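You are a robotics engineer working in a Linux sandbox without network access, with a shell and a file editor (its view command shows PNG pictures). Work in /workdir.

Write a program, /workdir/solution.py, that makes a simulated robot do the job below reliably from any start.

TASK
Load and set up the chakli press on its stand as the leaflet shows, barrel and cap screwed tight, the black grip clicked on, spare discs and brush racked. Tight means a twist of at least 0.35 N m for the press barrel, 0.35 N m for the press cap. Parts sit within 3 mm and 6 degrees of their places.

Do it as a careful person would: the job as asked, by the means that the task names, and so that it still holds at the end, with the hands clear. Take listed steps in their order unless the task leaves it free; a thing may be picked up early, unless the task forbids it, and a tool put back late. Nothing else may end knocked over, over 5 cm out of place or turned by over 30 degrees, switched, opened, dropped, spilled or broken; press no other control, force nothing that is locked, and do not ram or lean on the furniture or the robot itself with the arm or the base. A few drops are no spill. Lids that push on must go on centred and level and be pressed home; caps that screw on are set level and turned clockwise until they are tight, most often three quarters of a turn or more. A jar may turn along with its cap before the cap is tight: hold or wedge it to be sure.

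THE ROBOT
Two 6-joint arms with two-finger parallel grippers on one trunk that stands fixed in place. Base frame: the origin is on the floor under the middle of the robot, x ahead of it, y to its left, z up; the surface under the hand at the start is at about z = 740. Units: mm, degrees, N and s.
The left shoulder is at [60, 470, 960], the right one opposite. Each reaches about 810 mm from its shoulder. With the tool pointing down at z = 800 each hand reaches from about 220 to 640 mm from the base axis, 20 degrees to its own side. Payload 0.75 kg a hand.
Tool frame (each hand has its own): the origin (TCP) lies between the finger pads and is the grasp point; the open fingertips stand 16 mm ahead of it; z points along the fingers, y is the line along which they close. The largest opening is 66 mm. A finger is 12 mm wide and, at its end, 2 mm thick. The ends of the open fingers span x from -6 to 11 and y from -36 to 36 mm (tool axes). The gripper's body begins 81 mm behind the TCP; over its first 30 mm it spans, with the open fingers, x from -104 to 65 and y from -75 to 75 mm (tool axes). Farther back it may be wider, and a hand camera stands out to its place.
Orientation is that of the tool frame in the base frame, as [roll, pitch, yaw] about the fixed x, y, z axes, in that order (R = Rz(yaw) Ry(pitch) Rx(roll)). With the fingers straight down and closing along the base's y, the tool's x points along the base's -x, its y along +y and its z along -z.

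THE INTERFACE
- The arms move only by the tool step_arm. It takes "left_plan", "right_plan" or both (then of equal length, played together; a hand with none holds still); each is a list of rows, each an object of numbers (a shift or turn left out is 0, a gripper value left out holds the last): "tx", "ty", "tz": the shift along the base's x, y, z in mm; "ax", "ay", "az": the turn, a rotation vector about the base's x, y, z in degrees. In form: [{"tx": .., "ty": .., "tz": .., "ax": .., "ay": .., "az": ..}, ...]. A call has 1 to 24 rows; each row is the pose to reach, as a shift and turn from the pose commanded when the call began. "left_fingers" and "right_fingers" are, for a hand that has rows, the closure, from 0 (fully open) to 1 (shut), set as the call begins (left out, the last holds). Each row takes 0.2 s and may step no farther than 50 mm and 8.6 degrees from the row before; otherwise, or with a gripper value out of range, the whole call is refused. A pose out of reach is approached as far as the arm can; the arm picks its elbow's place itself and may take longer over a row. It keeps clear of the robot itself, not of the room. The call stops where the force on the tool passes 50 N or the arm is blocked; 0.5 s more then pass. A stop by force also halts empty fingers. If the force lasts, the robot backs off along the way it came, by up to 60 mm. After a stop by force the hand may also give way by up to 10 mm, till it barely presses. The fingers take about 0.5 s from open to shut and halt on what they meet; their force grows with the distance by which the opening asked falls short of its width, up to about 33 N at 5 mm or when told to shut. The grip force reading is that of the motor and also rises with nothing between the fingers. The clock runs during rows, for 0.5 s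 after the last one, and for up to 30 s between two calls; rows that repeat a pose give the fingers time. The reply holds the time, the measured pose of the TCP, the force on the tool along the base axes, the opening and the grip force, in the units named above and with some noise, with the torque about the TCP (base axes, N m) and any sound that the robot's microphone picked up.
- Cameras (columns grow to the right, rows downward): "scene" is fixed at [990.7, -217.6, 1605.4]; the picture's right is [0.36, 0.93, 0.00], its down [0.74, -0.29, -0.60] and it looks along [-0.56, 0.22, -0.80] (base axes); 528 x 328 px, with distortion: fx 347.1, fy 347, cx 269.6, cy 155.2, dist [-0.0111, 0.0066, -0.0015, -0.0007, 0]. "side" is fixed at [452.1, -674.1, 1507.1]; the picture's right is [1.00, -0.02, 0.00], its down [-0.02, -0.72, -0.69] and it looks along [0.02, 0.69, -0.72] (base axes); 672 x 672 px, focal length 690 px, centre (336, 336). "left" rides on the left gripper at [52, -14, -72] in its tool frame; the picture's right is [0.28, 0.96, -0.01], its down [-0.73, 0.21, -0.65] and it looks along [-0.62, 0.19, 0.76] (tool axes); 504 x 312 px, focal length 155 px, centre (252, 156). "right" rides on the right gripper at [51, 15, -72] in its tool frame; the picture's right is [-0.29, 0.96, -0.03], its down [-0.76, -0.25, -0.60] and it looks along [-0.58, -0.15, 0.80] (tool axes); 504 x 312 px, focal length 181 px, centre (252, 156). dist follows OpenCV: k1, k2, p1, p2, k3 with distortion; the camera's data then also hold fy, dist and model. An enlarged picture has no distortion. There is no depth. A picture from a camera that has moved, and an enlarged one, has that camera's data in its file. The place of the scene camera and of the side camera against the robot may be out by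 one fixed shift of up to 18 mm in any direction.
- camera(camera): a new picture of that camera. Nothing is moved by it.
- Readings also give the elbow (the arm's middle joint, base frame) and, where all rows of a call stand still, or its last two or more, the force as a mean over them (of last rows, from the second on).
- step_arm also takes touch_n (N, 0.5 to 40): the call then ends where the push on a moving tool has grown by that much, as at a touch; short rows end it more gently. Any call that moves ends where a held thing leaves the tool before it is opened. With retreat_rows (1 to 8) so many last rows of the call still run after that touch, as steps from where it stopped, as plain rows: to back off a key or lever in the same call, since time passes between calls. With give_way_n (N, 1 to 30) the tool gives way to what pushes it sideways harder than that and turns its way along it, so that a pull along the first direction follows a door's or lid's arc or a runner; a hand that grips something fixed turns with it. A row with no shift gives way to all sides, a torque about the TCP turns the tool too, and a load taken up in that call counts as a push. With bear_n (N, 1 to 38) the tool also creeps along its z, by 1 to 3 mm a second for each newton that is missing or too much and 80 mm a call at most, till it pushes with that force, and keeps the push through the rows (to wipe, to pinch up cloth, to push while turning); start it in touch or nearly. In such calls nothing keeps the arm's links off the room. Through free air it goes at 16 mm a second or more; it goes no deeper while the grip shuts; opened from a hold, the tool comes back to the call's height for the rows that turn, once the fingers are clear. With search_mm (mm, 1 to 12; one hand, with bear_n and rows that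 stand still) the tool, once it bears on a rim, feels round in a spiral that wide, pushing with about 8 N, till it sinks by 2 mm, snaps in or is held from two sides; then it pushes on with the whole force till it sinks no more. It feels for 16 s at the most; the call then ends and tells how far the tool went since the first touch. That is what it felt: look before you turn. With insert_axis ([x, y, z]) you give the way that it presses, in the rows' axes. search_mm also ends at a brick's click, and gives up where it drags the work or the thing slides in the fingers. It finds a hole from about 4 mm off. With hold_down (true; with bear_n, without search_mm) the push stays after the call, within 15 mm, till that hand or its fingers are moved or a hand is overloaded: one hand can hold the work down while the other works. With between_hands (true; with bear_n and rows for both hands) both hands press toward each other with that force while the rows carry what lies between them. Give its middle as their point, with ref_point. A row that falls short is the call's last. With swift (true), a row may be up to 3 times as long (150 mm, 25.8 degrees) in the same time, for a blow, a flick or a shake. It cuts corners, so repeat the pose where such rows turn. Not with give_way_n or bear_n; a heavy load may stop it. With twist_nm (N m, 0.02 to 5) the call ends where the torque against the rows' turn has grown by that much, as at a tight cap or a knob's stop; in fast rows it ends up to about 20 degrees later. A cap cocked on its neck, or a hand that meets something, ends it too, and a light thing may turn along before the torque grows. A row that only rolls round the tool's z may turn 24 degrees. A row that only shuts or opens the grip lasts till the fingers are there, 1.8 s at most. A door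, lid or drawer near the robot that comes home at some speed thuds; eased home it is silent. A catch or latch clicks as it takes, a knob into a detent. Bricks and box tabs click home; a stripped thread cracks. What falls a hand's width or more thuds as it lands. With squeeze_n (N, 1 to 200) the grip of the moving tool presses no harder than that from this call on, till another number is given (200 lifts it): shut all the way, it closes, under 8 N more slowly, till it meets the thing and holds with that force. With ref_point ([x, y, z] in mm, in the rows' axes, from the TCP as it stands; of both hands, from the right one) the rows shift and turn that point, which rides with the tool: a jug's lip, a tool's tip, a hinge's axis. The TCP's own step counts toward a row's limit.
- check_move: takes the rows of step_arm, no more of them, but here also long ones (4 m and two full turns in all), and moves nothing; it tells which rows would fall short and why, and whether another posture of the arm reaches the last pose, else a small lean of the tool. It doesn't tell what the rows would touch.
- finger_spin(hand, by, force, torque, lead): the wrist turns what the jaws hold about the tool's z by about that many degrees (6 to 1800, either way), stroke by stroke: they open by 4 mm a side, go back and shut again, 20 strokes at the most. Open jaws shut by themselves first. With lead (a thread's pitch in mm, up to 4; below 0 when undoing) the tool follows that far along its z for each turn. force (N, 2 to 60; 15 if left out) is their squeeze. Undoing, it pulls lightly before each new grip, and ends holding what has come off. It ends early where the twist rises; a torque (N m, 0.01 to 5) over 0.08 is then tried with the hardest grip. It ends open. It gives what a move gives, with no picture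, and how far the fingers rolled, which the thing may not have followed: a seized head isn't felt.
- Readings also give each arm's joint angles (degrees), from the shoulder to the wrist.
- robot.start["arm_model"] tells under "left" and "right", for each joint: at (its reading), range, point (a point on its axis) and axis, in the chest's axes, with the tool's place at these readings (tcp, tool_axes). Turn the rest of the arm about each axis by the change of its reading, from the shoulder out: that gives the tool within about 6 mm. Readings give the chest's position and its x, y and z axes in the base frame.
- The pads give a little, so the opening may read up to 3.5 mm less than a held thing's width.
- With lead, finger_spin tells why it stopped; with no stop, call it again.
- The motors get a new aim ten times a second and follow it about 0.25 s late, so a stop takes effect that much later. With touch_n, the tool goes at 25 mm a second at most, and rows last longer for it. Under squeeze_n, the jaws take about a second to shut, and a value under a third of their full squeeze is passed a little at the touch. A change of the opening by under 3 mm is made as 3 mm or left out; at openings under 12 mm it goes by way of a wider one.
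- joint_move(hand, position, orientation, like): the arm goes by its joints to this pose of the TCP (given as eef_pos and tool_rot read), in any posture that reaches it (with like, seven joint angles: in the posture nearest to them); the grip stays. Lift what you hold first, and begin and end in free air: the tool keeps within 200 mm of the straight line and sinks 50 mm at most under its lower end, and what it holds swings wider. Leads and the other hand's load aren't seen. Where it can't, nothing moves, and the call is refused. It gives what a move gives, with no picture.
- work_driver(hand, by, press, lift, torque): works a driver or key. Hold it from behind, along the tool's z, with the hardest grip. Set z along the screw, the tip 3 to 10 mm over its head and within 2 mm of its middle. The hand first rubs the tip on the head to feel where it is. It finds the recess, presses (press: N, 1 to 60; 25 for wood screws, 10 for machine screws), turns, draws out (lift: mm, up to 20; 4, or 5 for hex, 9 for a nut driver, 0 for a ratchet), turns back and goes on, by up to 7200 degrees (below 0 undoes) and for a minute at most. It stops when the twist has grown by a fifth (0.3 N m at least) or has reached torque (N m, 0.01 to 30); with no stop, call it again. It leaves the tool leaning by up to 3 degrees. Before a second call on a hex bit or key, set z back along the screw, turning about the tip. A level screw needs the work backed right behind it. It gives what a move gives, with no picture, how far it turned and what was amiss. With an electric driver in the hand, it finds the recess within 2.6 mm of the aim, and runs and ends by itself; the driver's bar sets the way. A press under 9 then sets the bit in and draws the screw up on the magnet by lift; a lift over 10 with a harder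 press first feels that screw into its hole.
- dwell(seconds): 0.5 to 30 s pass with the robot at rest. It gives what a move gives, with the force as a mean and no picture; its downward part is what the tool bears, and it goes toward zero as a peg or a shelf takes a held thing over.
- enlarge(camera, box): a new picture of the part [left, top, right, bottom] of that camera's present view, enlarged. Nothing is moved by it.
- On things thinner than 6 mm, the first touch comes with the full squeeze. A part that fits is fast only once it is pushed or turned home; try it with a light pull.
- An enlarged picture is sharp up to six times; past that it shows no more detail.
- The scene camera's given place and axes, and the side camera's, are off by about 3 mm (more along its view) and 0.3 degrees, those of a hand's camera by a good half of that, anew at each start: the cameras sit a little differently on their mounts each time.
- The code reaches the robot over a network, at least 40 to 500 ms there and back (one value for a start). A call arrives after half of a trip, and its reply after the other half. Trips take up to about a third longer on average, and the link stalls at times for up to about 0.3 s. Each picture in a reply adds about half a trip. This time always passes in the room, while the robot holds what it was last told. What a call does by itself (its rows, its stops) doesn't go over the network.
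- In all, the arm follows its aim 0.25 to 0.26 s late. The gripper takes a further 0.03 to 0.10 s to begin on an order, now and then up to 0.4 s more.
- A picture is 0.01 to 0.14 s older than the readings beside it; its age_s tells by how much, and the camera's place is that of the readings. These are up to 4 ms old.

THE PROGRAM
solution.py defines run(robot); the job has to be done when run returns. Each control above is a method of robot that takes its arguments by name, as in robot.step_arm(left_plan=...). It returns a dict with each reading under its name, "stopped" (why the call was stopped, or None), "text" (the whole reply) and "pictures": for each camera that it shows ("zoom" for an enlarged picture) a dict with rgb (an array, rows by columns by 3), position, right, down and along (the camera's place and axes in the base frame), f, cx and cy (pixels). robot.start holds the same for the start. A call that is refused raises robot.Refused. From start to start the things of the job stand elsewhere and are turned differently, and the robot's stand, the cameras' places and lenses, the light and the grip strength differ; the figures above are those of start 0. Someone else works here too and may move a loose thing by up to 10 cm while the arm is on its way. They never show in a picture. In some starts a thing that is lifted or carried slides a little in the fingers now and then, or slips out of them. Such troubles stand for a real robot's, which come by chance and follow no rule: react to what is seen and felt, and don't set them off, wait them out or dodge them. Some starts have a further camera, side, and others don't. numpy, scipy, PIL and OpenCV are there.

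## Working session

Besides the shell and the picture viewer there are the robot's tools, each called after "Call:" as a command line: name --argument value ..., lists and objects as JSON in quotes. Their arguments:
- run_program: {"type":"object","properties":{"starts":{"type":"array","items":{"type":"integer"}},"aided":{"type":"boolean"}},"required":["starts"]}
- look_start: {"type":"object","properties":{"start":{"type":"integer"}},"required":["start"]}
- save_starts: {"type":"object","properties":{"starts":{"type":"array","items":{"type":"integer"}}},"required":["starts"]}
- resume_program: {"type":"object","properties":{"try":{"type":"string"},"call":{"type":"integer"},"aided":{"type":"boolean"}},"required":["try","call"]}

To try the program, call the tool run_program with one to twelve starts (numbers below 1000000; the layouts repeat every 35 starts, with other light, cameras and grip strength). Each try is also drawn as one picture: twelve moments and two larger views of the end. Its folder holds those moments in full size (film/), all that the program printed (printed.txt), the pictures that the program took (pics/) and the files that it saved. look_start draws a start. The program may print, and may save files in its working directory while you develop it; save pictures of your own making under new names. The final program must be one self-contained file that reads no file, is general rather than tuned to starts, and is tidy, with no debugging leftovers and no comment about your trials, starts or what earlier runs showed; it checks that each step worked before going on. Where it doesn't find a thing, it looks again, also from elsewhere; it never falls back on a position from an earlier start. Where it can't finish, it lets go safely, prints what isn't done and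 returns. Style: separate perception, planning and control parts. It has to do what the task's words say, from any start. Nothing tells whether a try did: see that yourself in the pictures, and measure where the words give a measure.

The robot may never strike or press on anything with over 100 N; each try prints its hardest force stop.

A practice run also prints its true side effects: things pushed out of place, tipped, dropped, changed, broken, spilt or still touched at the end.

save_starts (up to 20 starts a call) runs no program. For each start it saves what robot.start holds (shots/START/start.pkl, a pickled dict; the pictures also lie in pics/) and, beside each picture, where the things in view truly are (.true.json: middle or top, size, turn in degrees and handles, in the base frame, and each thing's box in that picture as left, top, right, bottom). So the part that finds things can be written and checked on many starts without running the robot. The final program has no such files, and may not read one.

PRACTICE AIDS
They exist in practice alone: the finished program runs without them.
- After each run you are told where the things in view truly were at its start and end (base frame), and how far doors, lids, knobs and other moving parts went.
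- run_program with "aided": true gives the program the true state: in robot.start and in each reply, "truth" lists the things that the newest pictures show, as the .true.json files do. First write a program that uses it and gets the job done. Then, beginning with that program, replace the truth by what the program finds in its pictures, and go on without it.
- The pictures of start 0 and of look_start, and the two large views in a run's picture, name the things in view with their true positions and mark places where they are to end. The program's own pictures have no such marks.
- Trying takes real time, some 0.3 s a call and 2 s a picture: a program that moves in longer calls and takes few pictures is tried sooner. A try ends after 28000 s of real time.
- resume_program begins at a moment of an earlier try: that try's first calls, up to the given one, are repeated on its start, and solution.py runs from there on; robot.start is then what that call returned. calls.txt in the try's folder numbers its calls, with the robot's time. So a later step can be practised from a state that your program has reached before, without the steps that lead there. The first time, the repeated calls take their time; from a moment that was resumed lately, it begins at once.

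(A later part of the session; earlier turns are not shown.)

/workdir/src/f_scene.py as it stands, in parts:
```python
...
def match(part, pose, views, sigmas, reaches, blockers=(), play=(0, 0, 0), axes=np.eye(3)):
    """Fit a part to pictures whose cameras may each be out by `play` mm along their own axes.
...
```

View /workdir/v/a.jpg

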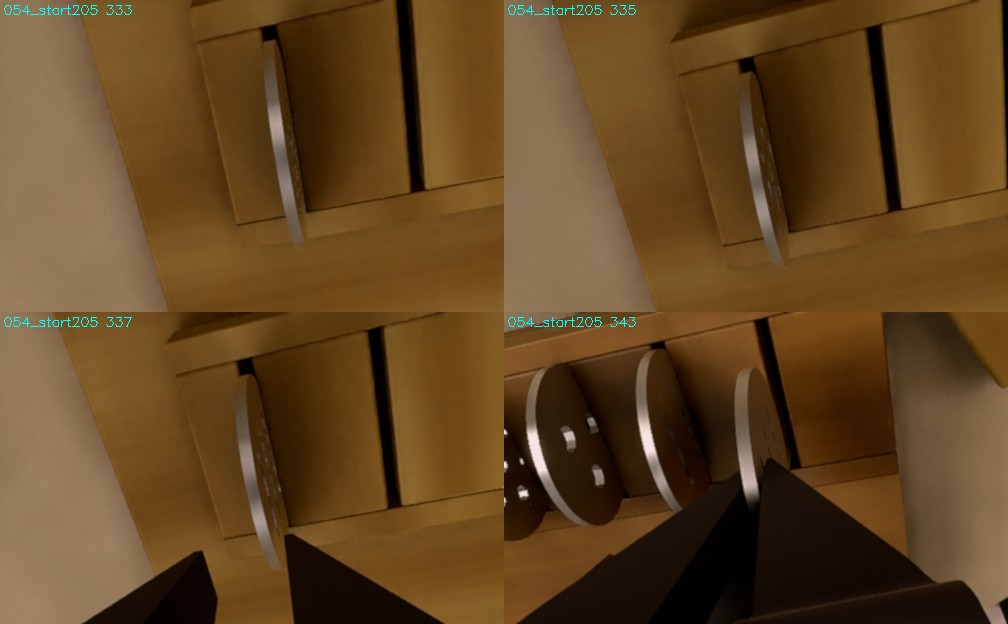

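```bash
cd /workdir && cat src/j_skills.py
```

```text
# ============================================================================ control: handling

HOVER = 16.0    # how high over its first rim a part is held to be looked at
PECKS = np.array([0 * X, 0 * X, 1.4 * X, -1.4 * X, Y, -Y])   # round a rim; widest along the camera's view
LEAST_TWIST = 0.42      # the twist that the task asks for, with the wrist's own friction


def holding(arm):
    """Whether the fingers stand as far apart as the part that they took is wide."""
    width = arm.hold.width * arm.load.scale
    return max(0.55, width - (12 if arm.load.kind.soft else 4.5)) < arm.gap < width + 3


class Hands(Scout):
    """The skills: take, carry, put in, let go, screw, click on."""

    bearing = 1.0   # how many times harder than usual a hand has to bear down on what it tightens

    def take(self, move):
        """Close the fingers on a part. Tells whether it did, or found the part elsewhere and needs a new plan."""
        part, arm = move.part, move.arm
        if not self.approach(move):
            return False
        tool, width = part.pose @ move.grasp, move.hold.width * part.scale
        self.close_in(arm, tool, move.hold.depth + 9, abs(opening(move.hold, part.scale) - width) / 2)
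        if move.hold.grounded:
            arm.line_to(shift(-Z * 1.5) @ tool, 10, force=-3 * Z)
        slide = inverse(tool) @ arm.pose
        if move.hold.inside:
            arm.widen(width)
        else:
            arm.set_gap(0, rows=4, squeeze_n=4 if part.kind.soft else 200)
        say("  closed", part.name, "gap", arm.gap, "of", width, difference(slide, np.eye(4)))  # DEV
        arm.load, arm.hold = part, move.hold
        arm.grasp = move.grasp @ motion(difference(slide, np.eye(4)) * [1, 0, 1, 0, 1, 0])
        if not holding(arm):
            raise Mishap(f"the fingers did not close on the {part.name}")
        return True

    def seize(self, move):
        """Take a part that has to be where it was last seen. Returns the arm."""
        if not self.take(move):
            raise Mishap(f"the {move.part.name} is not where it was")
        return move.arm

    def approach(self, move):
        """Bring the open hand over a part, with two looks on the way. Tells whether it lies about as planned."""
        part, arm = move.part, move.arm
        if not np.isfinite(move.cost):
            raise Stuck(f"the {part.name} cannot be reached")
        planned, gap = part.pose, opening(move.hold, part.scale)
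        self.travel(arm, backed_off(arm, part.pose @ move.grasp, 80))
        if abs(arm.gap - gap) > 3:
            arm.set_gap(gap, squeeze_n=200)
        views = []
        for distance in (35, None):
            views.append(arm.look(np.vstack(part.solids()), 12))
            if not self.see(part, views, edge_on=move.hold.flat):
                self.refind_stand() if part is self.scene.stand else self.refind(part)
                return False
            if (np.array(part.offset(part.pose, planned)) > 8).any():
                return False
            if distance:
                arm.line_to(backed_off(arm, part.pose @ move.grasp, distance), 80)
        return True

    def see(self, part, views, edge_on):
        """Bring a part's pose up to date from pictures. Seen edge on, it takes its height from what it stands on."""
        scene = self.scene
        if part is scene.stand:
            return self.see_stand(views[-1], 8)
        if edge_on and abs(sunk := scene.sunk(part, part.pose)) < 6:
            part.pose = shift(Z * sunk) @ part.pose
        sigmas = (3, 3, 0 if edge_on else 2.5, 3, 3, 6)
        found = scene.refine(part, views[-1:], 8, sigmas)
        if found.good and len(views) > 1 and part.offset(found.pose, part.pose)[0] < 3:
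            part.pose = found.pose
            found = scene.refine(part, views, 0, sigmas)
        found.score += part.kind.ragged
        if found.good:
            part.pose = part.settled(found.pose)
        return found.good

    def close_in(self, arm, tool, above, play):
        """Bring the open fingers down round a part."""
        for _ in range(3):
            self.settle(arm, shift(Z * above) @ tool, min(2.5, 0.5 * play))
            arm.line_to(tool, 20)
            if length((arm.pose - tool)[:3, 3]) > 1.5:
                arm.line_to(tool, 10)
            if length((arm.pose - tool)[:3, 3]) < 3:
                return
        raise Mishap("the fingers did not get round the part")

    @staticmethod
    def settle(arm, tool, tolerance, tries=4):
        """Come down to a pose in free air, again if the joints stick too far beside it."""
        for attempt in range(tries):
            if attempt:
                arm.line_to(shift(Z * 5) @ tool, 30, rest=0)
            arm.line_to(tool, 15 if attempt else 40)
            say("   settle", difference(arm.pose, tool))  # DEV
            if length((arm.pose - tool)[:2, 3]) < tolerance:
                break

    def check_load(self, arm):
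        """See how the part sits in the fingers. Returns by how many mm it has slid."""
        part, tool = arm.load, arm.pose
        if not holding(arm):
            raise Mishap(f"the {part.name} has slipped out")
        before = part.pose = tool @ inverse(arm.grasp)
        squash = min(1, (arm.gap + 1) / (arm.hold.width * part.scale)) if part.kind.soft else 1
        wobble = 0 if arm.hold.flat or part.kind.soft else 1.5
        found = match_held(part, arm.look(np.vstack(part.solids()), 10), tool, squash, wobble)
        say("  held", part.name, found.score, int(found.shown), arm.gap, carry(found.pose - part.pose, part.middle) @ arm.pose[:3, :3], difference(found.pose, part.pose)[3:] @ arm.pose[:3, :3])  # DEV
        if found.good:
            part.pose, arm.grasp = found.pose, inverse(found.pose) @ tool
        elif found.score < 0.3:
            raise Mishap(f"the {part.name} is not in the fingers as it was taken")
        return np.linalg.norm(carry(part.pose - before, part.shape.corners), axis=1).max()

    def bring(self, arm, goal, height):
        """Carry the held part over a pose. Returns the turn, of those that leave it the same, that it has there."""
        for _ in range(3):
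            alike = self.planner.best_alike(arm, goal)
            if alike is None:
                raise Mishap(f"the {arm.load.name} cannot be set down as it is held")
            self.travel(arm, arm.chain.within_reach(shift(Z * (height + HOVER)) @ goal @ alike @ arm.grasp, 20), 120)
            if self.check_load(arm) < 5:
                break
        return alike

    def pass_rim(self, arm, place, spread, depth):
        """Lower the held part `depth` mm past a rim that it meets within `spread` mm of this place, if it goes in."""
        for aside in carry(turn(Z * heading((place @ arm.grasp)[:, 0])), spread * PECKS):
            tool = place @ arm.grasp
            aim = shift(aside) @ tool
            self.settle(arm, shift(Z * 4) @ aim, 1.2, 2)
            for deep in range(3, depth + 7, 3):
                arm.line_to(shift(-Z * deep) @ aim, 12, learn=False)
                sunk = (tool - arm.pose)[2, 3]
                say("   rim", 0, deep, difference(arm.pose, tool)[:3] @ self.scene.stand.pose[:3, :3], difference(arm.pose, tool)[3:])  # DEV
                if sunk > depth:
                    return True
                if deep - sunk > 3:
                    break
            arm.line_to(shift(Z * 9) @ aim, 30)
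            if self.check_load(arm) > 8:
                break
        return False

    @staticmethod
    def set_down(arm, tool, slack):
        """Lower the held part till it rests, pushing if that is over `slack` mm short. Tells whether it came near."""
        for push in (2, 5, 8):
            arm.line_to(shift(-Z * 1.5) @ tool, 30, force=-push * Z)
            say("   down", push, difference(arm.pose, tool))  # DEV
            if (arm.pose - tool)[2, 3] < slack:
                return True
        return (arm.pose - tool)[2, 3] < slack + 5

    @staticmethod
    def push_home(arm, tool):
        """Push the held part down a bore that grips it, with little more force than that takes."""
        push = 0
        for _ in range(30):
            short = (arm.pose - tool)[2, 3]
            if short < 0.8 or push > 28:
                break
            aim = max(short - 6, 0)
            arm.line_to(shift(Z * aim) @ tool, 20, force=-push * Z)
            say("   push", push, arm.force[2], difference(arm.pose, tool))  # DEV
            push += np.clip(0.6 * ((arm.pose - tool)[2, 3] - aim), -1, 3)

    def push_in(self, arm, tool, depth):
        """Push the held part so deep into a bore that may grip it. Tells whether it entered."""
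        self.settle(arm, shift(Z * (depth + 3)) @ tool, 0.8)
        arm.load.mounted = True
        self.push_home(arm, tool)
        arm.load.mounted = (arm.pose - tool)[2, 3] < depth - 4
        return arm.load.mounted

    def push_on(self, part, seat, holds):
        """Set a part upright and home that is in its bore already, where lifting it would take the press along."""
        move, _ = self.planner.stroke(part, holds)
        arm = self.seize(move)
        tool = min(seat @ part.symmetries @ arm.grasp, key=lambda tool: length(difference(tool, arm.pose)[3:]))
        arm.line_to(shift(Z * max((arm.pose - tool)[2, 3], 0)) @ tool, 15, learn=False)
        self.push_home(arm, tool)
        self.let_go(arm)

    def hang(self, arm, tool, slack):
        """Hold a part still at a pose, or as much higher as the fingers need to open. Tells whether it got there."""
        fingers = carry(tool, hand_points(round(arm.gap), arm.side))
        room = 3.5 if arm.load.kind.soft else 1.2
        tool = shift(Z * max(0, Relief(self.scene, arm.load).overlap(fingers, 0) + room)) @ tool
        self.settle(arm, tool, 0.7, 10)
        if (arm.pose - tool)[2, 3] < -0.5:
            arm.line_to(shift(Z * 0.5) @ tool, 10)
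        return (arm.pose - tool)[2, 3] < slack

    def let_go(self, arm, drop=0.0):
        """Open the fingers, little by little if the part has a drop to fall, and draw back to where the hand sees it."""
        part, tool = arm.load, arm.pose
        part.pose, arm.load = shift(-Z * drop) @ tool @ inverse(arm.grasp), None
        if not drop:
            arm.exert(tool)
        else:
            arm.widen(arm.hold.width * part.scale + 1)
            if part.kind.soft:
                arm.line_to(shift(Z * 10) @ tool, 30)
        arm.set_gap(opening(arm.hold, part.scale), rows=3)
        arm.line_to(arm.chain.within_reach(shift(Z * 25) @ tool, 20), 40)
        self.travel(arm, backed_off(arm, tool, 85), 100)

    def level_in(self, disc, ring):
        """Free a disc that has caught on the ring's top: the socket bears it while the ring slides from under it."""
        stand, overhang = self.scene.stand, unit((disc.centre - ring.centre) * [1, 1, 0])
        way = carry(stand.pose, (SOCKET + Z * 7) * stand.scale) - ring.pose[:3, 3]
        arm = self.seize(self.planner.shifting(ring, way))
        home, ring.mounted = arm.pose, False
        before, after = way - 3 * overhang, way + 7 * overhang
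        for stage in (Z * 40, before + Z * 26, before, after, after + Z * 26, Z * 40):
            arm.line_to(shift(stage) @ home, 25)
        if not (self.pass_rim(arm, shift(Z * 7) @ ring.pose, 1, 3) and self.set_down(arm, home, 2)):
            raise Mishap(f"the {ring.name} did not go back in")
        ring.mounted = True
        self.let_go(arm)

    def put_aside(self, arm, place):
        alike = self.bring(arm, place, 14 * (arm.load.kind is DISC))
        self.set_down(arm, place @ alike @ arm.grasp, 4)
        self.let_go(arm)

    def lay_down(self, arm):
        """Put what a hand holds on a free place, going by feel."""
        arm.load.pose = arm.pose @ inverse(arm.grasp)
        place = self.planner.resting_place(arm)
        if place is not None:
            tool = place @ self.planner.best_alike(arm, place) @ arm.grasp
            self.travel(arm, arm.chain.within_reach(shift(Z * 25) @ tool, 20), 120)
            self.set_down(arm, tool, 4)
        self.let_go(arm)

    def end_stroke(self, arm):
        part, seated = arm.load, arm.load.pose
        self.let_go(arm)
        part.pose = seated
        self.check_stand(arm)

    def screw(self, part, tightening):
        """Turn a part down its thread, stroke by stroke, until it has borne the twist long enough."""
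        beats = tightening.beats
        for _ in range(20):
            part.pose = part.settled(part.pose)
            move, angle = self.planner.stroke(part, tightening.holds)
            arm = self.seize(move)
            begun = arm.q[5]  # DEV
            if self.spin(arm, angle):
                beats = self.tighten(arm, tightening, beats)
            say("  stroke", part.name, arm.name, angle, begun - arm.q[5], beats)  # DEV
            self.end_stroke(arm)
            if beats <= 0:
                return
        raise Stuck(f"the {part.name} does not get tight")

    @staticmethod
    def spin(arm, angle):
        """Turn the held part clockwise down its thread. Tells whether the twist has risen."""
        start = arm.pose
        axis = (start @ inverse(arm.grasp))[:3, 3]
        arm.exert(start, 3)
        path = [shift(-Z * LEAD * a / 360) @ turn(-Z * a, axis) @ start for a in np.linspace(0, angle, 60)[1:]]
        reply = arm.follow(arm.chain.solve(np.array(path)), 34, force=-3 * Z, twist_nm=0.2)
        return bool(reply["stopped"]) or arm.torque[2] > 0.2

    def tighten(self, arm, tightening, beats):
        """Keep up the twist on the held part for some beats, or till it turns on or slips far. Returns those left.

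        A beat counts the less, the weaker the twist was. Where the pads or the stand slip, the hand bears down harder.
        """
        start, turned = arm.pose, 0
        axis = (start @ inverse(arm.grasp))[:3, 3]
        asked = wanted = tightening.twist
        for _ in range(3 * tightening.beats + 10):
            here = shift(Z * (arm.pose - start)[2, 3]) @ turn(-Z * turned, axis) @ start
            arm.exert(here, self.bearing * tightening.push, asked)
            before, turned = turned, difference(start, arm.pose)[5]
            if turned > max(before + 2.2, 10) and arm.torque[2] > LEAST_TWIST:
                self.bearing = min(self.bearing + 0.35, 1.7)
            beats -= np.interp(arm.torque[2], [LEAST_TWIST, 0.82 * wanted], [0, 1])
            asked = min(asked + np.clip(0.5 * (wanted - arm.torque[2]), -0.3, 0.07), 1.3 * wanted)
            say("   twist", turned, arm.torque[2], arm.force[2], (arm.pose - start)[2, 3])  # DEV
            if beats <= 0 or turned > 32:
                break
        return beats

    def turn_back(self, wing, angle):
        """Wrench the wing grip anticlockwise, which eases the cap on it, and leave it turned by an angle."""
        arm = self.seize(self.planner.easiest(wing, BY_WINGS_RING))
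        start = arm.pose
        for turned in (max(angle, 16), angle):
            arm.line_to(turn(Z * turned, wing.centre) @ start, 12, force=-7 * Z)
        self.let_go(arm)
        self.check_stand(arm)

    def click_on(self, grip, rod, tries):
        """Press the grip home while the other hand pinches the rod, which spares the dough.

        Once that was tried in vain, the pinch is canted so that the rod also binds in the cap,
        and made nearer to the fingertips, which leaves the grip a longer way down to them.
        """
        cost, holder, pinch, presser, press = self.planner.brace(rod, carry(grip.pose, Z * GRIP_HEIGHT * grip.scale))
        say("brace", cost, holder.name, holder.chain.solve(pinch).round(), pinch[:3, 2], presser.chain.solve(press).round())  # DEV
        if not np.isfinite(cost):
            raise Stuck("the press cannot be reached with both hands")
        holder.set_gap(WIDEST, squeeze_n=200)
        presser.set_gap(0, squeeze_n=200)
        self.travel(holder, pinch @ shift(-Z * 60))
        try:
            self.pinch(holder, pinch @ shift(-Z * min(2 * tries ** 0.6, 4.5)), ROD_WIDTH * grip.scale)
            pinched, self.active = holder.pose, None
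            self.travel(presser, presser.chain.within_reach(shift(Z * 25) @ press, 20), 120)
            if tries:
                holder.roll(-7 * np.sign(holder.q[5]))
            self.press(presser, shift(0.6 * (holder.pose @ inverse(pinched) @ press - press)[:3, 3]) @ press)
            holder.line_to(shift(Z) @ pinched, 15, force=2 * Z)
            say("  lifted", difference(holder.pose, pinched))  # DEV
        finally:
            if self.active is presser:
                self.park()
            self.active = holder
            holder.set_gap(WIDEST, rows=3)
            holder.line_to(pinch @ shift(-Z * 60), 60)

    @staticmethod
    def pinch(arm, tool, width):
        """Reach level for an upright rod and close on it, a little higher or lower if the fingers meet something."""
        for higher in (0, 2, -2, 4):
            for _ in range(4):
                arm.line_to(shift(Z * (higher + 4)) @ tool @ shift(-Z * 6), 50, rest=0)
                arm.line_to(shift(Z * higher) @ tool, 15)
                say("   pinch", difference(arm.pose, tool)[:3] @ tool[:3, :3])  # DEV
                if length((arm.pose - tool)[:3, 3] - Z * higher) < 1.5:
                    break
            arm.set_gap(0, rows=4)
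            say("   pinched", arm.gap, difference(arm.pose, tool)[:3] @ tool[:3, :3])  # DEV
            if abs(arm.gap + 1 - width) < 3:
                return
            arm.set_gap(WIDEST, rows=3)
        raise Mishap("the fingers did not close on the plunger's rod")

    def press(self, arm, tool):
        """Push down with the shut fingers, harder and harder until there is a snap."""
        self.settle(arm, shift(Z * 5) @ tool, 1.5)
        arm.line_to(tool, 15, force=-2 * Z)
        for push in range(4, 47, 3):
            if arm.snapped or arm.force[2] > 37 or (tool - arm.pose)[2, 3] > 11:
                break
            arm.exert(shift(Z * (arm.pose - tool)[2, 3]) @ tool, push)
            say("   press", push, arm.force[2], difference(arm.pose, tool)[:3])  # DEV
        arm.exert(arm.pose)
        arm.line_to(arm.chain.within_reach(shift(Z * 25) @ tool, 20), 40)

    def drag_stand(self, arm, way):
        """Slide the stand in short steps, pulling the harder the more it lags. Tells whether it went along.

        The hand bears down only as much as keeps the fingers from riding up out of the pocket.
        """
        start, pull, gone = arm.pose, 11 * unit(way), 0
        outward = unit((start[:3, 3] - arm.chain.shoulder) * [1, 1, 0])
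        for _ in range(int(length(way) / 10) + 7):
            aim = shift(unit(way) * min(gone + 12, length(way))) @ start
            push = 2 + 0.45 * abs(pull @ outward) + max((arm.pose - start)[2, 3], 0)
            arm.line_to(aim, 40, force=pull - push * Z)
            lag, gone = (aim - arm.pose)[:3, 3], (arm.pose - start)[:3, 3] @ unit(way)
            pull += 0.18 * lag * [1, 1, 0]
            say("  dragged", lag, pull, arm.gap, arm.force)  # DEV
            if lag[2] < -3.5 or length(pull) > 25 or gone > length(way) - 4:
                break
        self.release_stand(arm)
        return gone > 5

    def release_stand(self, arm):
        stand, before = self.scene.stand, self.scene.stand.pose
        self.let_go(arm)
        after, stand.pose = stand.pose, before
        self.scene.move_stand(shift([*after[:2, 3], before[2, 3]]) @ turn(Z * heading(after[:, 0])))
        self.refind_stand()
```

```bash
cd /workdir && cat src/h_control.py
```

```text
# ============================================================================ control

ROW_TIME = 0.2
ROW_KEYS = ("tx", "ty", "tz", "ax", "ay", "az")
STIFFNESS = np.array([1.2, 4.5, 4.5, 1.3, 4.5, 0.17])   # N m for each degree that a joint trails its command


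class Mishap(Exception):
    """Something went otherwise than planned; the step can be tried again."""


class Stuck(Exception):
    """The job cannot go on."""


class Lag:
    """Learns how far each joint stays behind its command: by its load and by the way that it last turned."""

    def __init__(self):
        # per joint: constant, times load, times direction, times direction and load
        self.terms = np.array([[0, 0, 0.12, 0], [0, -0.13, 0.28, 0.056], [0, -0.10, 0, 0.07],
                               [0, -0.8, 0, 0], [0, -0.55, 0.11, 0], [0, 0, 0.08, 0]], float)
        self.spread = np.array([np.diag([0.08, s, 0.08, s]) ** 2 for s in (0, 0.02, 0.02, 0.3, 0.2, 0.3)])

    @staticmethod
    def features(load, direction):
        return np.stack([np.ones_like(load), load, direction, direction * np.abs(load)], axis=-1)

    def predict(self, load, direction):
        return (self.features(load, direction) * self.terms).sum(axis=-1)

    def learn(self, load, direction, lag, joints):
        for j in joints:
            f = self.features(load, direction)[j]
            self.spread[j] += np.diag([0.004, 0, 0.004, 0]) ** 2
            gain = self.spread[j] @ f / (f @ self.spread[j] @ f + 0.22 ** 2)
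            self.terms[j] += gain * (lag[j] - f @ self.terms[j])
            self.spread[j] -= np.outer(gain, f @ self.spread[j])


class Arm:
    """One arm with its gripper and camera. Postures and poses are the true ones, as far as calibration knows."""

    def __init__(self, robot, name):
        self.robot, self.name = robot, name
        self.chain = Chain(robot.start["arm_model"][name], robot.start[f"{name}_eef_pos"])
        self.side = np.sign(self.chain.shoulder[1])
        self.offsets = np.zeros(6)
        self.read(robot.start)
        self.lens = View(robot.start["pictures"][name])
        self.mount = inverse(self.pose) @ self.lens.pose
        self.command = self.measured
        self.command_known = False
        self.direction = np.zeros(6)
        self.lag = Lag()
        self.snapped = False            # whether a snap has been heard since this was last cleared
        self.load = self.hold = None    # the part in the hand, and how it was taken
        self.grasp = None               # the tool's pose in that part's frame

    def read(self, reply):
        def value(key):
            return np.array(reply[f"{self.name}_{key}"], float)
        q = value("joint angles")[JOINTS] * self.chain.signs
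        roll, pitch, yaw = value("tool_rot")
        pose = shift(value("eef_pos")) @ turn(Z * yaw) @ turn(Y * pitch) @ turn(X * roll)
        miss = np.r_[difference(pose, self.chain.pose(q)), np.zeros(6)]
        weights = np.repeat([0.4, 1, 1], [3, 3, 6])
        slopes = np.r_[self.chain.jacobian(q), np.eye(6)] * weights[:, None]
        self.measured = q + np.linalg.lstsq(slopes, miss * weights, rcond=None)[0]
        self.gap, self.force, self.torque = float(value("finger_gap")), value("ft_force"), value("ft_torque")

    @property
    def q(self):
        return self.measured + self.offsets

    @property
    def pose(self):
        return self.chain.pose(self.q)

    def call(self, control, **arguments):
        try:
            reply = getattr(self.robot, control)(**arguments)
        except self.robot.Refused as refusal:
            raise Mishap(f"the {self.name} arm refused a move: {refusal}") from None
        self.read(reply)
        self.snapped |= "snap" in reply["text"].partition("heard")[2]
        return reply

    def send(self, commands, **options):
        """Run one row for each commanded posture."""
        for batch in np.array_split(commands, -(-len(commands) // 24)):
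            start = self.chain.pose(self.command)
            rows = [dict(zip(ROW_KEYS, difference(pose, start).round(3).tolist())) for pose in self.chain.pose(batch)]
            reply = self.call("step_arm", **{f"{self.name}_plan": rows}, **options)
            self.command = batch[-1]
            if reply["stopped"]:
                self.forget_command()
                if "twist_nm" not in options:
                    raise Mishap(f"the {self.name} arm was stopped: {reply['stopped']}")
                break
        return reply

    def forget_command(self):
        """After the robot has set the command by itself, take it to be where the arm rests."""
        self.direction = np.zeros(6)
        self.command = self.commands_for(self.q, self.direction)
        self.command_known = False

    def commands_for(self, postures, directions):
        return postures - self.offsets + self.lag.predict(self.chain.weight_torques(postures), directions)

    def follow(self, path, speed, rest=1, learn=True, force=None, **options):
        """Move through postures that lie close together, easing in and out, perhaps exerting a force."""
        before = self.q
        postures = timed(self.chain, np.vstack([before, path]), speed)
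        directions = []
        for step in np.diff(np.vstack([before, postures]), axis=0):
            self.direction = np.where(np.abs(step) > 0.04 / len(postures), np.sign(step), self.direction)
            directions.append(self.direction)
        commands = self.commands_for(postures, np.array(directions))
        if force is not None:
            commands, learn = commands + self.chain.torques(postures[-1], force) / STIFFNESS, False
        reply = self.send(short_steps(self.chain, [self.command, *commands, *[commands[-1]] * rest]), **options)
        note("lag", self.name, self.q, self.direction, self.command - self.measured, postures[-1], self.q - before, speed, self.command_known and learn)  # DEV
        if np.abs(self.q - postures[-1]).max() > 3.5:
            self.command_known = False
        if learn and self.command_known:
            moved = np.flatnonzero((self.q - before) * self.direction > 0.08)
            self.lag.learn(self.chain.weight_torques(self.q), self.direction, self.command - self.measured, moved)
        return reply

    def jump(self, q):
        """Go to a posture in free air by the joints, which also tells where the command stands."""
        self.direction = np.sign(q - self.q)
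        command = self.commands_for(q, self.direction)
        m = self.chain.pose(command)
        angles = np.degrees([np.arctan2(m[2, 1], m[2, 2]), -np.arcsin(m[2, 0]), np.arctan2(m[1, 0], m[0, 0])])
        like = np.insert(command * self.chain.signs, 2, 0)
        reply = self.call("joint_move", hand=self.name, position=m[:3, 3].tolist(), orientation=angles.tolist(),
                          like=like.tolist())
        self.command, self.command_known = command, not reply["stopped"]

    def line_to(self, pose, speed, **options):
        return self.follow(straight(self.chain, self.pose, pose), speed, **options)

    def exert(self, pose, push=0.0, twist=0.0):
        """Push down (N) and twist clockwise (N m) on what keeps the tool at a pose; with neither, relax there."""
        q, self.direction = self.chain.solve(pose), np.zeros(6)
        command = self.commands_for(q, self.direction) + self.chain.torques(q, -Z * push, -Z * twist) / STIFFNESS
        return self.send(short_steps(self.chain, [self.command, (self.command + command) / 2, command]))

    def roll(self, angle):
        """Turn the wrist's command alone, slowly."""
        return self.send(self.command + np.outer(np.linspace(0, angle, 2 + int(abs(angle))), np.eye(6)[5]))

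    def look(self, points=None, margin=0):
        """A picture by the hand's camera, enlarged to what lies within a margin (mm) of some points."""
        camera, size = self.pose @ self.mount, self.lens.size
        middle, half = size / 2, size / 2
        if points is not None:
            seen = carry(inverse(camera), np.reshape(points, (-1, 3)))
            pixels = self.lens.project(np.r_[seen + (X + Y) * margin, seen - (X + Y) * margin]).clip(0, size)
            half = size / 2 * max((np.ptp(pixels, axis=0) / size).max(), 1 / 5)
            middle = np.clip((pixels.min(axis=0) + pixels.max(axis=0)) / 2, half, size - half)
        box = np.r_[middle - half, middle + half].round().astype(int).tolist()
        view = View(self.robot.enlarge(camera=self.name, box=box)["pictures"]["zoom"])
        view.joints = self.measured
        if self.load:
            self.load.pose = self.pose @ inverse(self.grasp)
        return self.seat(view, self.pose)

    def seat(self, view, tool):
        """Give a picture the pose of this arm's camera for a pose of the tool, with all that the hand hides."""
        view.pose = tool @ self.mount
        view.blockers = [(fingers_shape(round(self.gap)), inverse(self.mount), 1.0)]
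        if self.load:
            view.blockers.append((self.load.shape, inverse(self.grasp @ self.mount), 1.0))
        return view

    def set_gap(self, gap, rows=2, **options):
        closure = float(np.clip(1 - gap / WIDEST, 0, 1))
        return self.send(np.tile(self.command, (rows, 1)), **{f"{self.name}_fingers": closure}, **options)

    def widen(self, gap):
        """Open the fingers in the least steps that they make, so that they strike nothing hard."""
        for step in np.linspace(self.gap, gap, max(1, int((gap - self.gap) / 3.2)) + 1)[1:]:
            self.set_gap(step, rows=2)


def straight(chain, start, end):
    """Postures along the straight way between two poses."""
    six = difference(end, start)
    count = int(max(length(six[:3]) / 8, length(six[3:]) / 4)) + 1
    return chain.solve(chain.within_reach([nudged(start, six * (i + 1) / count) for i in range(count)], 18))


def row_lengths(chain, postures, longest, widest):
    """The steps between postures, counted in rows of the given length (mm) and turn (degrees)."""
    poses = chain.pose(postures)
    steps = np.array([difference(b, a) for a, b in zip(poses, poses[1:])])
    return np.maximum(np.linalg.norm(steps[:, :3], axis=1) / longest, np.linalg.norm(steps[:, 3:], axis=1) / widest)


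def timed(chain, path, speed):
    """One posture for each row along a path, at this speed (mm/s) between a slow start and a slow end."""
    lengths = row_lengths(chain, path, speed * ROW_TIME, min(7.0, speed / 8))
    marks = np.r_[0, np.cumsum(np.maximum(lengths, np.abs(np.diff(path, axis=0)).max(axis=1) / 10) + 1e-9)]
    rows = np.arange(int(marks[-1] + min(2.2, 2.5 * marks[-1])) + 1)
    pace = np.minimum(1, np.minimum((rows + 1) / 2, (rows[::-1] + 0.5) / 3.2))
    return np.array([np.interp(np.cumsum(pace) / pace.sum() * marks[-1], marks, joint) for joint in path.T]).T


def short_steps(chain, commands):
    """The commands after the first, with more put in where a row would step too far."""
    commands = np.array(commands)
    counts = row_lengths(chain, commands, 48, 8.3).astype(int) + 1
    return np.vstack([np.linspace(a, b, n + 1)[1:] for a, b, n in zip(commands, commands[1:], counts)])
```

```bash
cd /workdir && cat > exp/jf.py <<'EOF'
"""two-view fits against the single-view fit just before"""
import sys,glob,re,numpy as np,collections
rows=collections.defaultdict(list)
for f in sorted(sum((glob.glob(f'runs/{p}_*/log.txt') for p in sys.argv[1:]),[])):
    L=[l for l in open(f)]
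    prev=None
    for l in L:
        m=re.match(r'\s*(\d+)\s+(?:\d+\s+)?see ([a-z ]+?) ([\d.]+) (\d+) \[(.*?)\] \[(.*?)\]',l)
        if m:
            cur=(m[1],m[2],float(m[3]),int(m[4]),np.array(m[5].split(),float),np.array(m[6].split(),float))
            if prev and prev[:2]==cur[:2] and cur[3]>prev[3]*1.2:
                rows[cur[1]].append((cur[2]-prev[2],np.linalg.norm(cur[4]),np.linalg.norm(cur[5]),f.split('/')[1],cur[0]))
            prev=cur
        else: prev=None
for k,v in rows.items():
    a=np.array([x[:3] for x in v]); print(k,len(v),'dscore',np.percentile(a[:,0],[1,5,50,95]).round(2),'shift',np.percentile(a[:,1],[50,95,99]).round(1),'turn',np.percentile(a[:,2],[50,90,95,99]).round(1))
    for x in v:
        if x[0]<-0.15 or x[2]>4: print('    ',np.round(x[:3],2),x[3:])
EOF
head -3 runs/054_start205/log.txt; python exp/jf.py 043 047 049 052 054; grep -n "BRUSH" -A6 src/b_models.py | head -80
```

```text
[8 12s cpu1] fingers left 0.92 [ 0.7  -3.05 -0.41  0.19  0.11  0.04]
[10 16s cpu2] stand view left 0.86 [417] [ 12.38   5.39 -26.25  -0.45  -1.45  -2.81]
[12 22s cpu3] stand view left 0.87 [517] [ 3.69 -3.6  -1.39 -0.59  1.17 -0.52]
191:BRUSH = Kind("brush", brush_shape(), 0, False, [(0, 0), (88, 0)],
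192-             holds((0, 0, 72), 14, 8, SLIGHT) + holds((0, 0, 42), 9.8, 3, STEEP), holder=(32, 21), ragged=0.1)
193-
194-
195-@dataclass
196-class Tightening:
197-    """How a thread is done up: the holds, the twist (N m), the push (N) that keeps the stand from turning along."""
```

```bash
cd /workdir && cat src/f_scene.py
```

```text
# ============================================================================ perception: the things on the table

class Part:
    """One thing of the job, at the scale of this press."""

    def __init__(self, kind, scale):
        self.kind, self.name, self.scale = kind, kind.name, scale
        self.shape = kind.shape.scaled(scale)
        corners = self.shape.corners
        self.middle = (corners.min(axis=0) + corners.max(axis=0)) / 2
        self.pose = None
        self.mounted = False    # whether it rides on the stand
        self.anchor = None      # its pose in the stand's frame, once it is fast there
        turns = [turn(Z * a) for a in np.arange(0, 360, kind.period or 10)]
        flips = [np.eye(4), turn(X * 180, self.middle)][:1 + kind.reversible]
        self.symmetries = np.array([a @ b for b in flips for a in turns])

    @property
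    def centre(self):
        return carry(self.pose, self.middle)

    def resting(self, tilt=0, height=0):
        """Its pose when it lies with this tilt, its middle over the origin."""
        pose = turn(Y * tilt) @ shift(-self.middle)
        return shift(Z * (height - carry(pose, self.shape.corners)[:, 2].min())) @ pose

    def ways_to_lie(self, tilt, height=0, step=12):
        """Its poses when it lies with this tilt, turned every way in steps of so many degrees."""
        period = (180 if self.kind.reversible else 360) if tilt else self.kind.period
        return [turn(Z * yaw) @ self.resting(tilt, height) for yaw in np.arange(0, period or 1, step)]

    def ways_to_fall(self):
        """Its poses in every attitude, its middle at the origin."""
        return [turn(Z * yaw) @ turn(Y * tilt) @ turn(Z * spin) @ shift(-self.middle)
                for tilt in range(0, 91 if self.kind.reversible else 181, 15)
                for yaw in np.linspace(0, 360, int(28 * np.sin(np.radians(tilt))) + 1, endpoint=False)
                for spin in range(0, self.kind.period or 1, 15)]

    def settled(self, pose, tolerance=3):
        """A pose that is nearly one of rest, made exactly so."""
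        for tilt, _ in self.kind.rests:
            for wanted in (tilt, 180 - tilt)[:1 + self.kind.reversible]:
                excess = angle_between(pose[:3, 2], Z) - wanted
                if abs(excess) < tolerance:
                    return turn(unit(np.cross(pose[:3, 2], Z)) * excess, carry(pose, self.middle)) @ pose
        return pose

    def offset(self, pose, other):
        """How far apart two poses of this part are, in mm and in degrees, its symmetries aside."""
        tilt = angle_between(pose[:3, 2], other[:3, 2])
        angle = min(tilt, 180 - tilt) if self.kind.reversible else tilt
        if self.kind.period:
            angle = min(length(difference(alike, other)[3:]) for alike in pose @ self.symmetries)
        return length(carry(pose - other, self.middle)), angle

    def solids(self):
        return [carry(self.pose, hull.corners) for hull, _ in self.shape.solids]

    def screens(self, pose):
        """The shape and pose of the holder that may hide its foot, if it stands as it does in one."""
        (radius, height), (tilt, raised) = self.kind.holder, self.kind.rests[0]
        if height <= raised or abs(angle_between(pose[:3, 2], Z) - tilt) > 20:
            return []
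        foot = [*carry(pose, self.middle)[:2], carry(pose, self.shape.corners)[:, 2].min()]
        return [(Shape(50).prism(polygon(radius, -5, 8), height + 5), shift(foot))]

    def overlaps(self, pose, other):
        def reaches_into(a, a_pose, b, b_pose):
            core = np.vstack([a.middle] + [0.6 * hull.corners + 0.4 * hull.corners.mean(axis=0) for hull, _ in a.shape.solids])
            return b.shape.distance(carry(inverse(b_pose) @ a_pose, core)).min() < (8 if a.kind is b.kind else 0)
        return reaches_into(self, pose, other, other.pose) or reaches_into(other, other.pose, self, pose)


@dataclass(eq=False)
class Match:
    """Where pictures put a part: `score` is the share of its edges that they bear out, `shown` their length."""
    pose: np.ndarray
    score: float = 0.0
    shown: float = 0.0

    @property
    def good(self):
        return self.score > 0.42 and self.shown > 40

    @property
    def evidence(self):
        return (self.score - 0.4) * np.sqrt(self.shown)

    @property
    def sure(self):
        return self.score > 0.6 and self.evidence > 7


def match(part, pose, views, sigmas, reaches, blockers=(), play=(0, 0, 0), axes=np.eye(3)):
    """Fit a part to pictures whose cameras may each be out by `play` mm along their own axes.

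    `sigmas` tell how far it may be shifted along, and turned about, the axes; `blockers` may hide it.
    """
    middle = carry(pose, part.middle)

    def placed(x):
        return shift(axes @ x[:3]) @ turn(axes @ x[3:6], middle) @ pose

    def sight(number, view):
        back = inverse(view.pose)
        return Sight(view, part.shape, lambda x: shift(x[6 + 3 * number:][:3]) @ back @ placed(x),
                     [(shape, back @ place, 0.3) for shape, place in blockers])

    sights = [sight(*numbered) for numbered in enumerate(views)]
    fit = fit_edges(sights, np.r_[sigmas, np.tile(play, len(views))], reaches)
    return Match(placed(fit.unknowns), fit.score, fit.counts.sum() * part.shape.spacing)


def match_held(part, view, tool, squash, wobble):
    """Fit a part that is held, perhaps squashed, and may have slid or swung between the pads."""
    flatten = tool @ np.diag([1, squash, 1, 1]) @ inverse(tool)
    view.blockers = [blocker for blocker in view.blockers if blocker[0] is not part.shape]

    def fit_from(pose):
        return match(part, pose, [view], [2, 0.5, 2, wobble, 4, wobble], [4, 2.5, 1.5, 1, 0.7], axes=tool[:3, :3])

    found = fit_from(flatten @ part.pose)
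    if found.score < 0.62:
        swung = [turn(tool[:3, 1] * angle, carry(tool, Z * 8)) @ flatten @ part.pose for angle in range(-36, 37, 12)]
        slid = [shift(s) @ pose for pose in swung for s in likely_shifts(view, part.shape, pose, 10, 1, tool[:3, ::2])]
        found = max([found] + [fit_from(pose) for pose in slid],
                    key=lambda other: (other.score - (0.25 if other is found else 0.3)) * other.shown)
    show("held", [Contour(view, part.shape, inverse(view.pose) @ found.pose)], f"{found.score:.2f}")  # DEV
    found.pose = inverse(flatten) @ found.pose
    found.pose = frame(found.pose[:3, 3], found.pose[:3, 1], found.pose[:3, 2])
    return found


def best_views(part, pose, views, count=3):
    """The views that show most of a part."""
    sparse = part.shape.thinned(60)
    shares = []
    for view in views:
        seen_as = inverse(view.pose) @ pose
        contour = Contour(view, sparse, seen_as) if view.contains(view.project(carry(seen_as, part.middle)), -30) else ()
        shares.append(len(contour) and len(contour) / contour.total)
    return [views[i] for i in np.argsort(shares)[::-1][:count] if shares[i] > 0.5]


def landings(part, spots, step):
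    """Each attitude of a part, with a grid of spots on the ground raised so that it just touches the ground there."""
    ground, (rows, columns) = np.pad(spots[..., 2], 20, mode="edge"), spots.shape[:2]
    for pose in part.ways_to_fall():
        points = carry(pose, part.shape.thinned(100).creases[:, :3])
        cells = (0.85 * points[:, :2] / step).round().astype(int) + 20
        heights = [ground[i:i + rows, j:j + columns] - z for (i, j), z in zip(cells, points[:, 2])]
        yield pose, np.dstack([spots[..., :2], np.max(heights, axis=0)])


def search(part, options, views, step, count):
    """The likeliest places of a part. The options are poses, each with the grid of spots where it may lie so."""
    sparse = part.shape.thinned(100)
    guesses = [(score, shift(spots[row, column]) @ pose) for pose, spots in options
               for score, row, column in summits(vote(views, sparse, pose, spots, step, 160), 3, count)]
    tried, matches = [], []
    for _, pose in sorted(guesses, key=lambda guess: -guess[0]):
        if len(tried) < count and all(length(carry(pose - p, part.middle)) > 2.5 * step
                                      or part.offset(pose, p)[1] > 25 for p in tried):
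            tried.append(pose)
            if chosen := best_views(part, pose, views):
                found = match(part, pose, chosen, [5, 5, 4, 6, 6, 12], [7, 4, 2.5, 1.5], part.screens(pose), (1, 1, 0))
                found.score -= max(0.0, echo(part, found.pose, chosen) - 0.25)
                matches.append(found)
    return matches


def echo(part, pose, views):
    """How well a part also fits when slid on by its own size: so it does where only a long edge was matched."""
    size, sparse = np.ptp(part.shape.corners, axis=0).max(), part.shape.thinned(100)
    ways = [sign * way for way in (pose[:3, 2], unit(np.cross(pose[:3, 2] + 1e-3 * X, Z))) for sign in (1, -1)]
    supports = [np.concatenate([Contour(view, sparse, inverse(view.pose) @ shift(way * size) @ pose).support(0.9)
                                for view in views]) for way in ways]
    return max(support.sum() / (len(support) + 10) for support in supports)


def find_board(views, stand, side, top):
    """The board to one side of the stand: the corners of its top."""
    shape = Shape(5).prism(rectangle(-152, 152, -120, 120, -BOARD_HEIGHT), BOARD_HEIGHT)
    spots = grid(340, 580, -100, 100, 8) + [0, stand[1, 3] + side * 280, top]
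    guesses = [(score, shift(spots[row, column]) @ turn(Z * yaw)) for yaw in range(-24, 25, 3)
               for score, row, column in summits(vote(views, shape.thinned(150), turn(Z * yaw), spots, 14, 900), 2, 1)]
    boards = []
    for _, pose in sorted(guesses, key=lambda guess: -guess[0])[:4]:
        def placed(x):
            return nudged(pose, [*x[:3], 0, 0, x[3]]) @ np.diag([1 + x[4], 1 + x[5], 1, 1])
        sights = [Sight(view, shape, lambda x, back=inverse(view.pose): back @ placed(x)) for view in views]
        fit = fit_edges(sights, [20, 20, 2, 5, 0.04, 0.04], [20, 12, 6, 3, 2])
        oddness = np.maximum(np.abs(fit.unknowns[4:]) - 0.07, 0).sum()
        boards.append((fit.score - 4 * oddness, carry(placed(fit.unknowns), shape.corners[4:])))
    return max(boards, key=lambda board: board[0])[1]


def find_table_edge(views, height, things):
    """The table's near edge, as a pose whose x axis points onto the table. `things` are points known to be on it."""
    shape = Shape(8).line(-Y * 400, Y * 400)
    shape.solids.append((Hull(rectangle(1, 2, -400, 400, -2), rectangle(1, 2, -400, 400, -1)), None))
    edges = []
    for yaw in np.arange(-14, 14.1, 0.5):
        pose = turn(Z * yaw)
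        nearest = carry(inverse(pose), things)[:, 0].min()
        spots = grid(nearest - 120, nearest + 10, 0, 0, 3) + Z * height
        edges += [(score, shift(spots[row, 0]) @ pose)
                  for score, row, _ in summits(vote(views, shape, pose, spots, 4, 900), 2, 1)]
    score, pose = max(edges, key=lambda edge: edge[0])
    say("table edge", score, pose[0, 3], heading(pose[:, 0]))  # DEV
    return pose if score > 0.55 else shift([things[:, 0].min(), 0, height])


class Scene:
    """What is known of the table and of everything on it."""

    def __init__(self, stand_pose, scale):
        self.scale = scale
        self.stand = Part(STAND, scale)
        self.stand.pose = stand_pose
        self.table = stand_pose[2, 3] - STAND_HEIGHT * scale
        self.parts = [Part(kind, scale) for kind in
                      [DISC] * len(SLOTS) + [RING, STAR, BARREL, DOUGH, PLUNGER, WING, CAP, GRIP, BRUSH]]
        self.boards, self.holders, self.edge = [], [], None

    def part(self, kind):
        return next(part for part in self.parts if part.kind is kind)

    def known(self, *but):
        return [part for part in [self.stand, *self.parts] if part.pose is not None and part not in but]

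    def missing(self):
        return [part for part in self.parts if part.pose is None]

    def move_stand(self, pose):
        change = pose @ inverse(self.stand.pose)
        for part in self.known():
            if part.mounted or part is self.stand:
                part.pose = change @ part.pose if part.anchor is None else pose @ part.anchor

    def make_fast(self, part):
        """Take a part to stay upright on the pocket's axis, at the height at which it was last seen."""
        pose = inverse(self.stand.pose) @ part.settled(part.pose)
        part.anchor = shift((POCKET * self.scale - pose[:3, 3]) * [1, 1, 0]) @ pose
        part.pose = self.stand.pose @ part.anchor

    def chart(self, views):
        """Find the boards and the table's edge."""
        self.boards = [find_board(views, self.stand.pose, side, self.table + BOARD_HEIGHT) for side in (1, -1)]
        self.edge = find_table_edge(views, self.table, np.vstack(self.boards + self.stand.solids()))

    def note_holders(self):
        """Mark the room that the rack, blocks and holder take under and beside the parts that came on them."""
        for part in self.known(self.stand):
            radius, height = part.kind.holder
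            if radius:
                self.holders.append(polygon(radius, self.table + BOARD_HEIGHT + height, 12, centre=part.centre))

    def ground(self, spots):
        """The spots, set on the table, on a board or on the stand."""
        spots = spots * [1, 1, 0] + Z * self.table
        for corners, height in zip([self.stand.solids()[0], *self.boards], [STAND_HEIGHT * self.scale] + 2 * [BOARD_HEIGHT]):
            inside = Hull(corners + Z * 50, corners - Z * 50).distance(spots.reshape(-1, 3)) < 0
            spots[inside.reshape(spots.shape[:-1]), 2] = self.table + height
        return spots

    def sunk(self, part, pose):
        """How far a part at a pose reaches below the ground there."""
        corners = carry(pose, part.shape.corners)
        return (self.ground(0.8 * corners + 0.2 * carry(pose, part.middle)) - corners)[:, 2].max()

    def plausible(self, part, found):
        """Whether a part could be where it was found: over the table, not sunk into it, and clear of the others.

        A sure find may reach into the place of another part, which it will have pushed aside.
        """
        centre = carry(found.pose, part.middle)
        if part.kind is DISC and abs(found.pose[2, 2]) < 0.3 and self.ground(centre[None])[0, 2] > self.table + 20:
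            return False    # an empty slot of the stand looks like a disc seen edge on
        return (carry(inverse(self.edge), centre)[0] > 0 and self.sunk(part, found.pose) < 6 + 10 * (part.kind is not DISC)
                and all(length(other.centre - centre) > 12 for other in self.known(part))
                and not any(part.overlaps(found.pose, other) for other in self.known(part)
                            if other.kind is part.kind or not found.sure))

    def offers(self, views, leeway, area=(220, 720, -600, 620), step=5):
        """Finds for the missing parts. By `leeway`, these lie as usual (0), at rest (1) or anyhow (2)."""
        spots, offers = self.ground(grid(*area, step)), []
        for part in {part.name: part for part in self.missing()}.values():
            count = 9 * sum(other.kind is part.kind for other in self.parts) + 4 * leeway ** 2
            options = landings(part, spots, step) if leeway == 2 else [
                (pose, spots) for rest in part.kind.rests[:1 + leeway] for pose in part.ways_to_lie(*rest)]
            offers += [(found, part.kind) for found in search(part, options, views, step, count)
                       if found.score > (0.45 if leeway else 0.55)]
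        return offers

    def adopt(self, offers):
        """Place missing parts by the best offers that are plausible, using those up. Returns the parts and finds."""
        adopted = []
        for found, kind in sorted(offers, key=lambda offer: -offer[0].evidence):
            part = next((part for part in self.missing() if part.kind is kind), None)
            if part and self.plausible(part, found):
                part.pose = part.settled(found.pose)
                say("found", part.name, part.centre, part.pose[:3, 2], found.score, found.evidence)  # DEV
                offers.remove((found, kind))
                adopted.append((part, found))
        return adopted

    def reconsider(self, part, views):
        """Give a part the attitude, about where it was found, that close pictures bear out best."""
        x, y, _ = part.centre
        spots = self.ground(grid(x - 54, x + 54, y - 54, y + 54, 3))
        finds = [found for found in search(part, landings(part, spots, 3), views, 3, 12) if self.plausible(part, found)]
        part.pose = max([Match(part.pose), *finds], key=lambda found: found.evidence).pose

    def neighbours(self, part, *but):
        return [other for other in self.known(part, *but) if length(other.centre - part.centre) < 170]

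    def refine(self, part, views, reach=0, sigmas=(3, 3, 2.5, 3, 3, 6), tips=()):
        """Fit a part to close pictures, near where it is thought to be, or else tipped from there by some angles."""
        def best_of(poses):
            return max((match(part, pose, views, sigmas, [4, 2.5, 1.5, 1], others + part.screens(pose), play)
                        for pose in poses), key=lambda found: found.evidence)

        others = [(other.shape, other.pose) for other in self.neighbours(part)]
        play = (0.5, 0.5, 1) if len(views) > 1 else (0, 0, 1)
        shifts = [np.zeros(3)]
        if reach:
            ray = unit(part.centre - views[-1].pose[:3, 3])
            across = likely_shifts(views[-1], part.shape, part.pose, reach, 2)
            shifts += [5 * ray, -5 * ray, *across] if sigmas[2] else [s - ray * s[2] / ray[2] for s in across]
        found = best_of(shift(s) @ part.pose for s in shifts)
        if tips and found.score < 0.6:
            tipped = best_of(part.pose @ turn(axis * angle) for angle in tips for axis in polygon(1, 0, 8))
            found = tipped if tipped.score > max(0.5, found.score + 0.05) else found
        show(part.name, [Contour(views[-1], part.shape, inverse(views[-1].pose) @ found.pose)], f"{found.score:.2f}")  # DEV
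        say("  see", part.name, found.score, int(found.shown), carry(found.pose - part.pose, part.middle), difference(found.pose, part.pose)[3:])  # DEV
        return found
```

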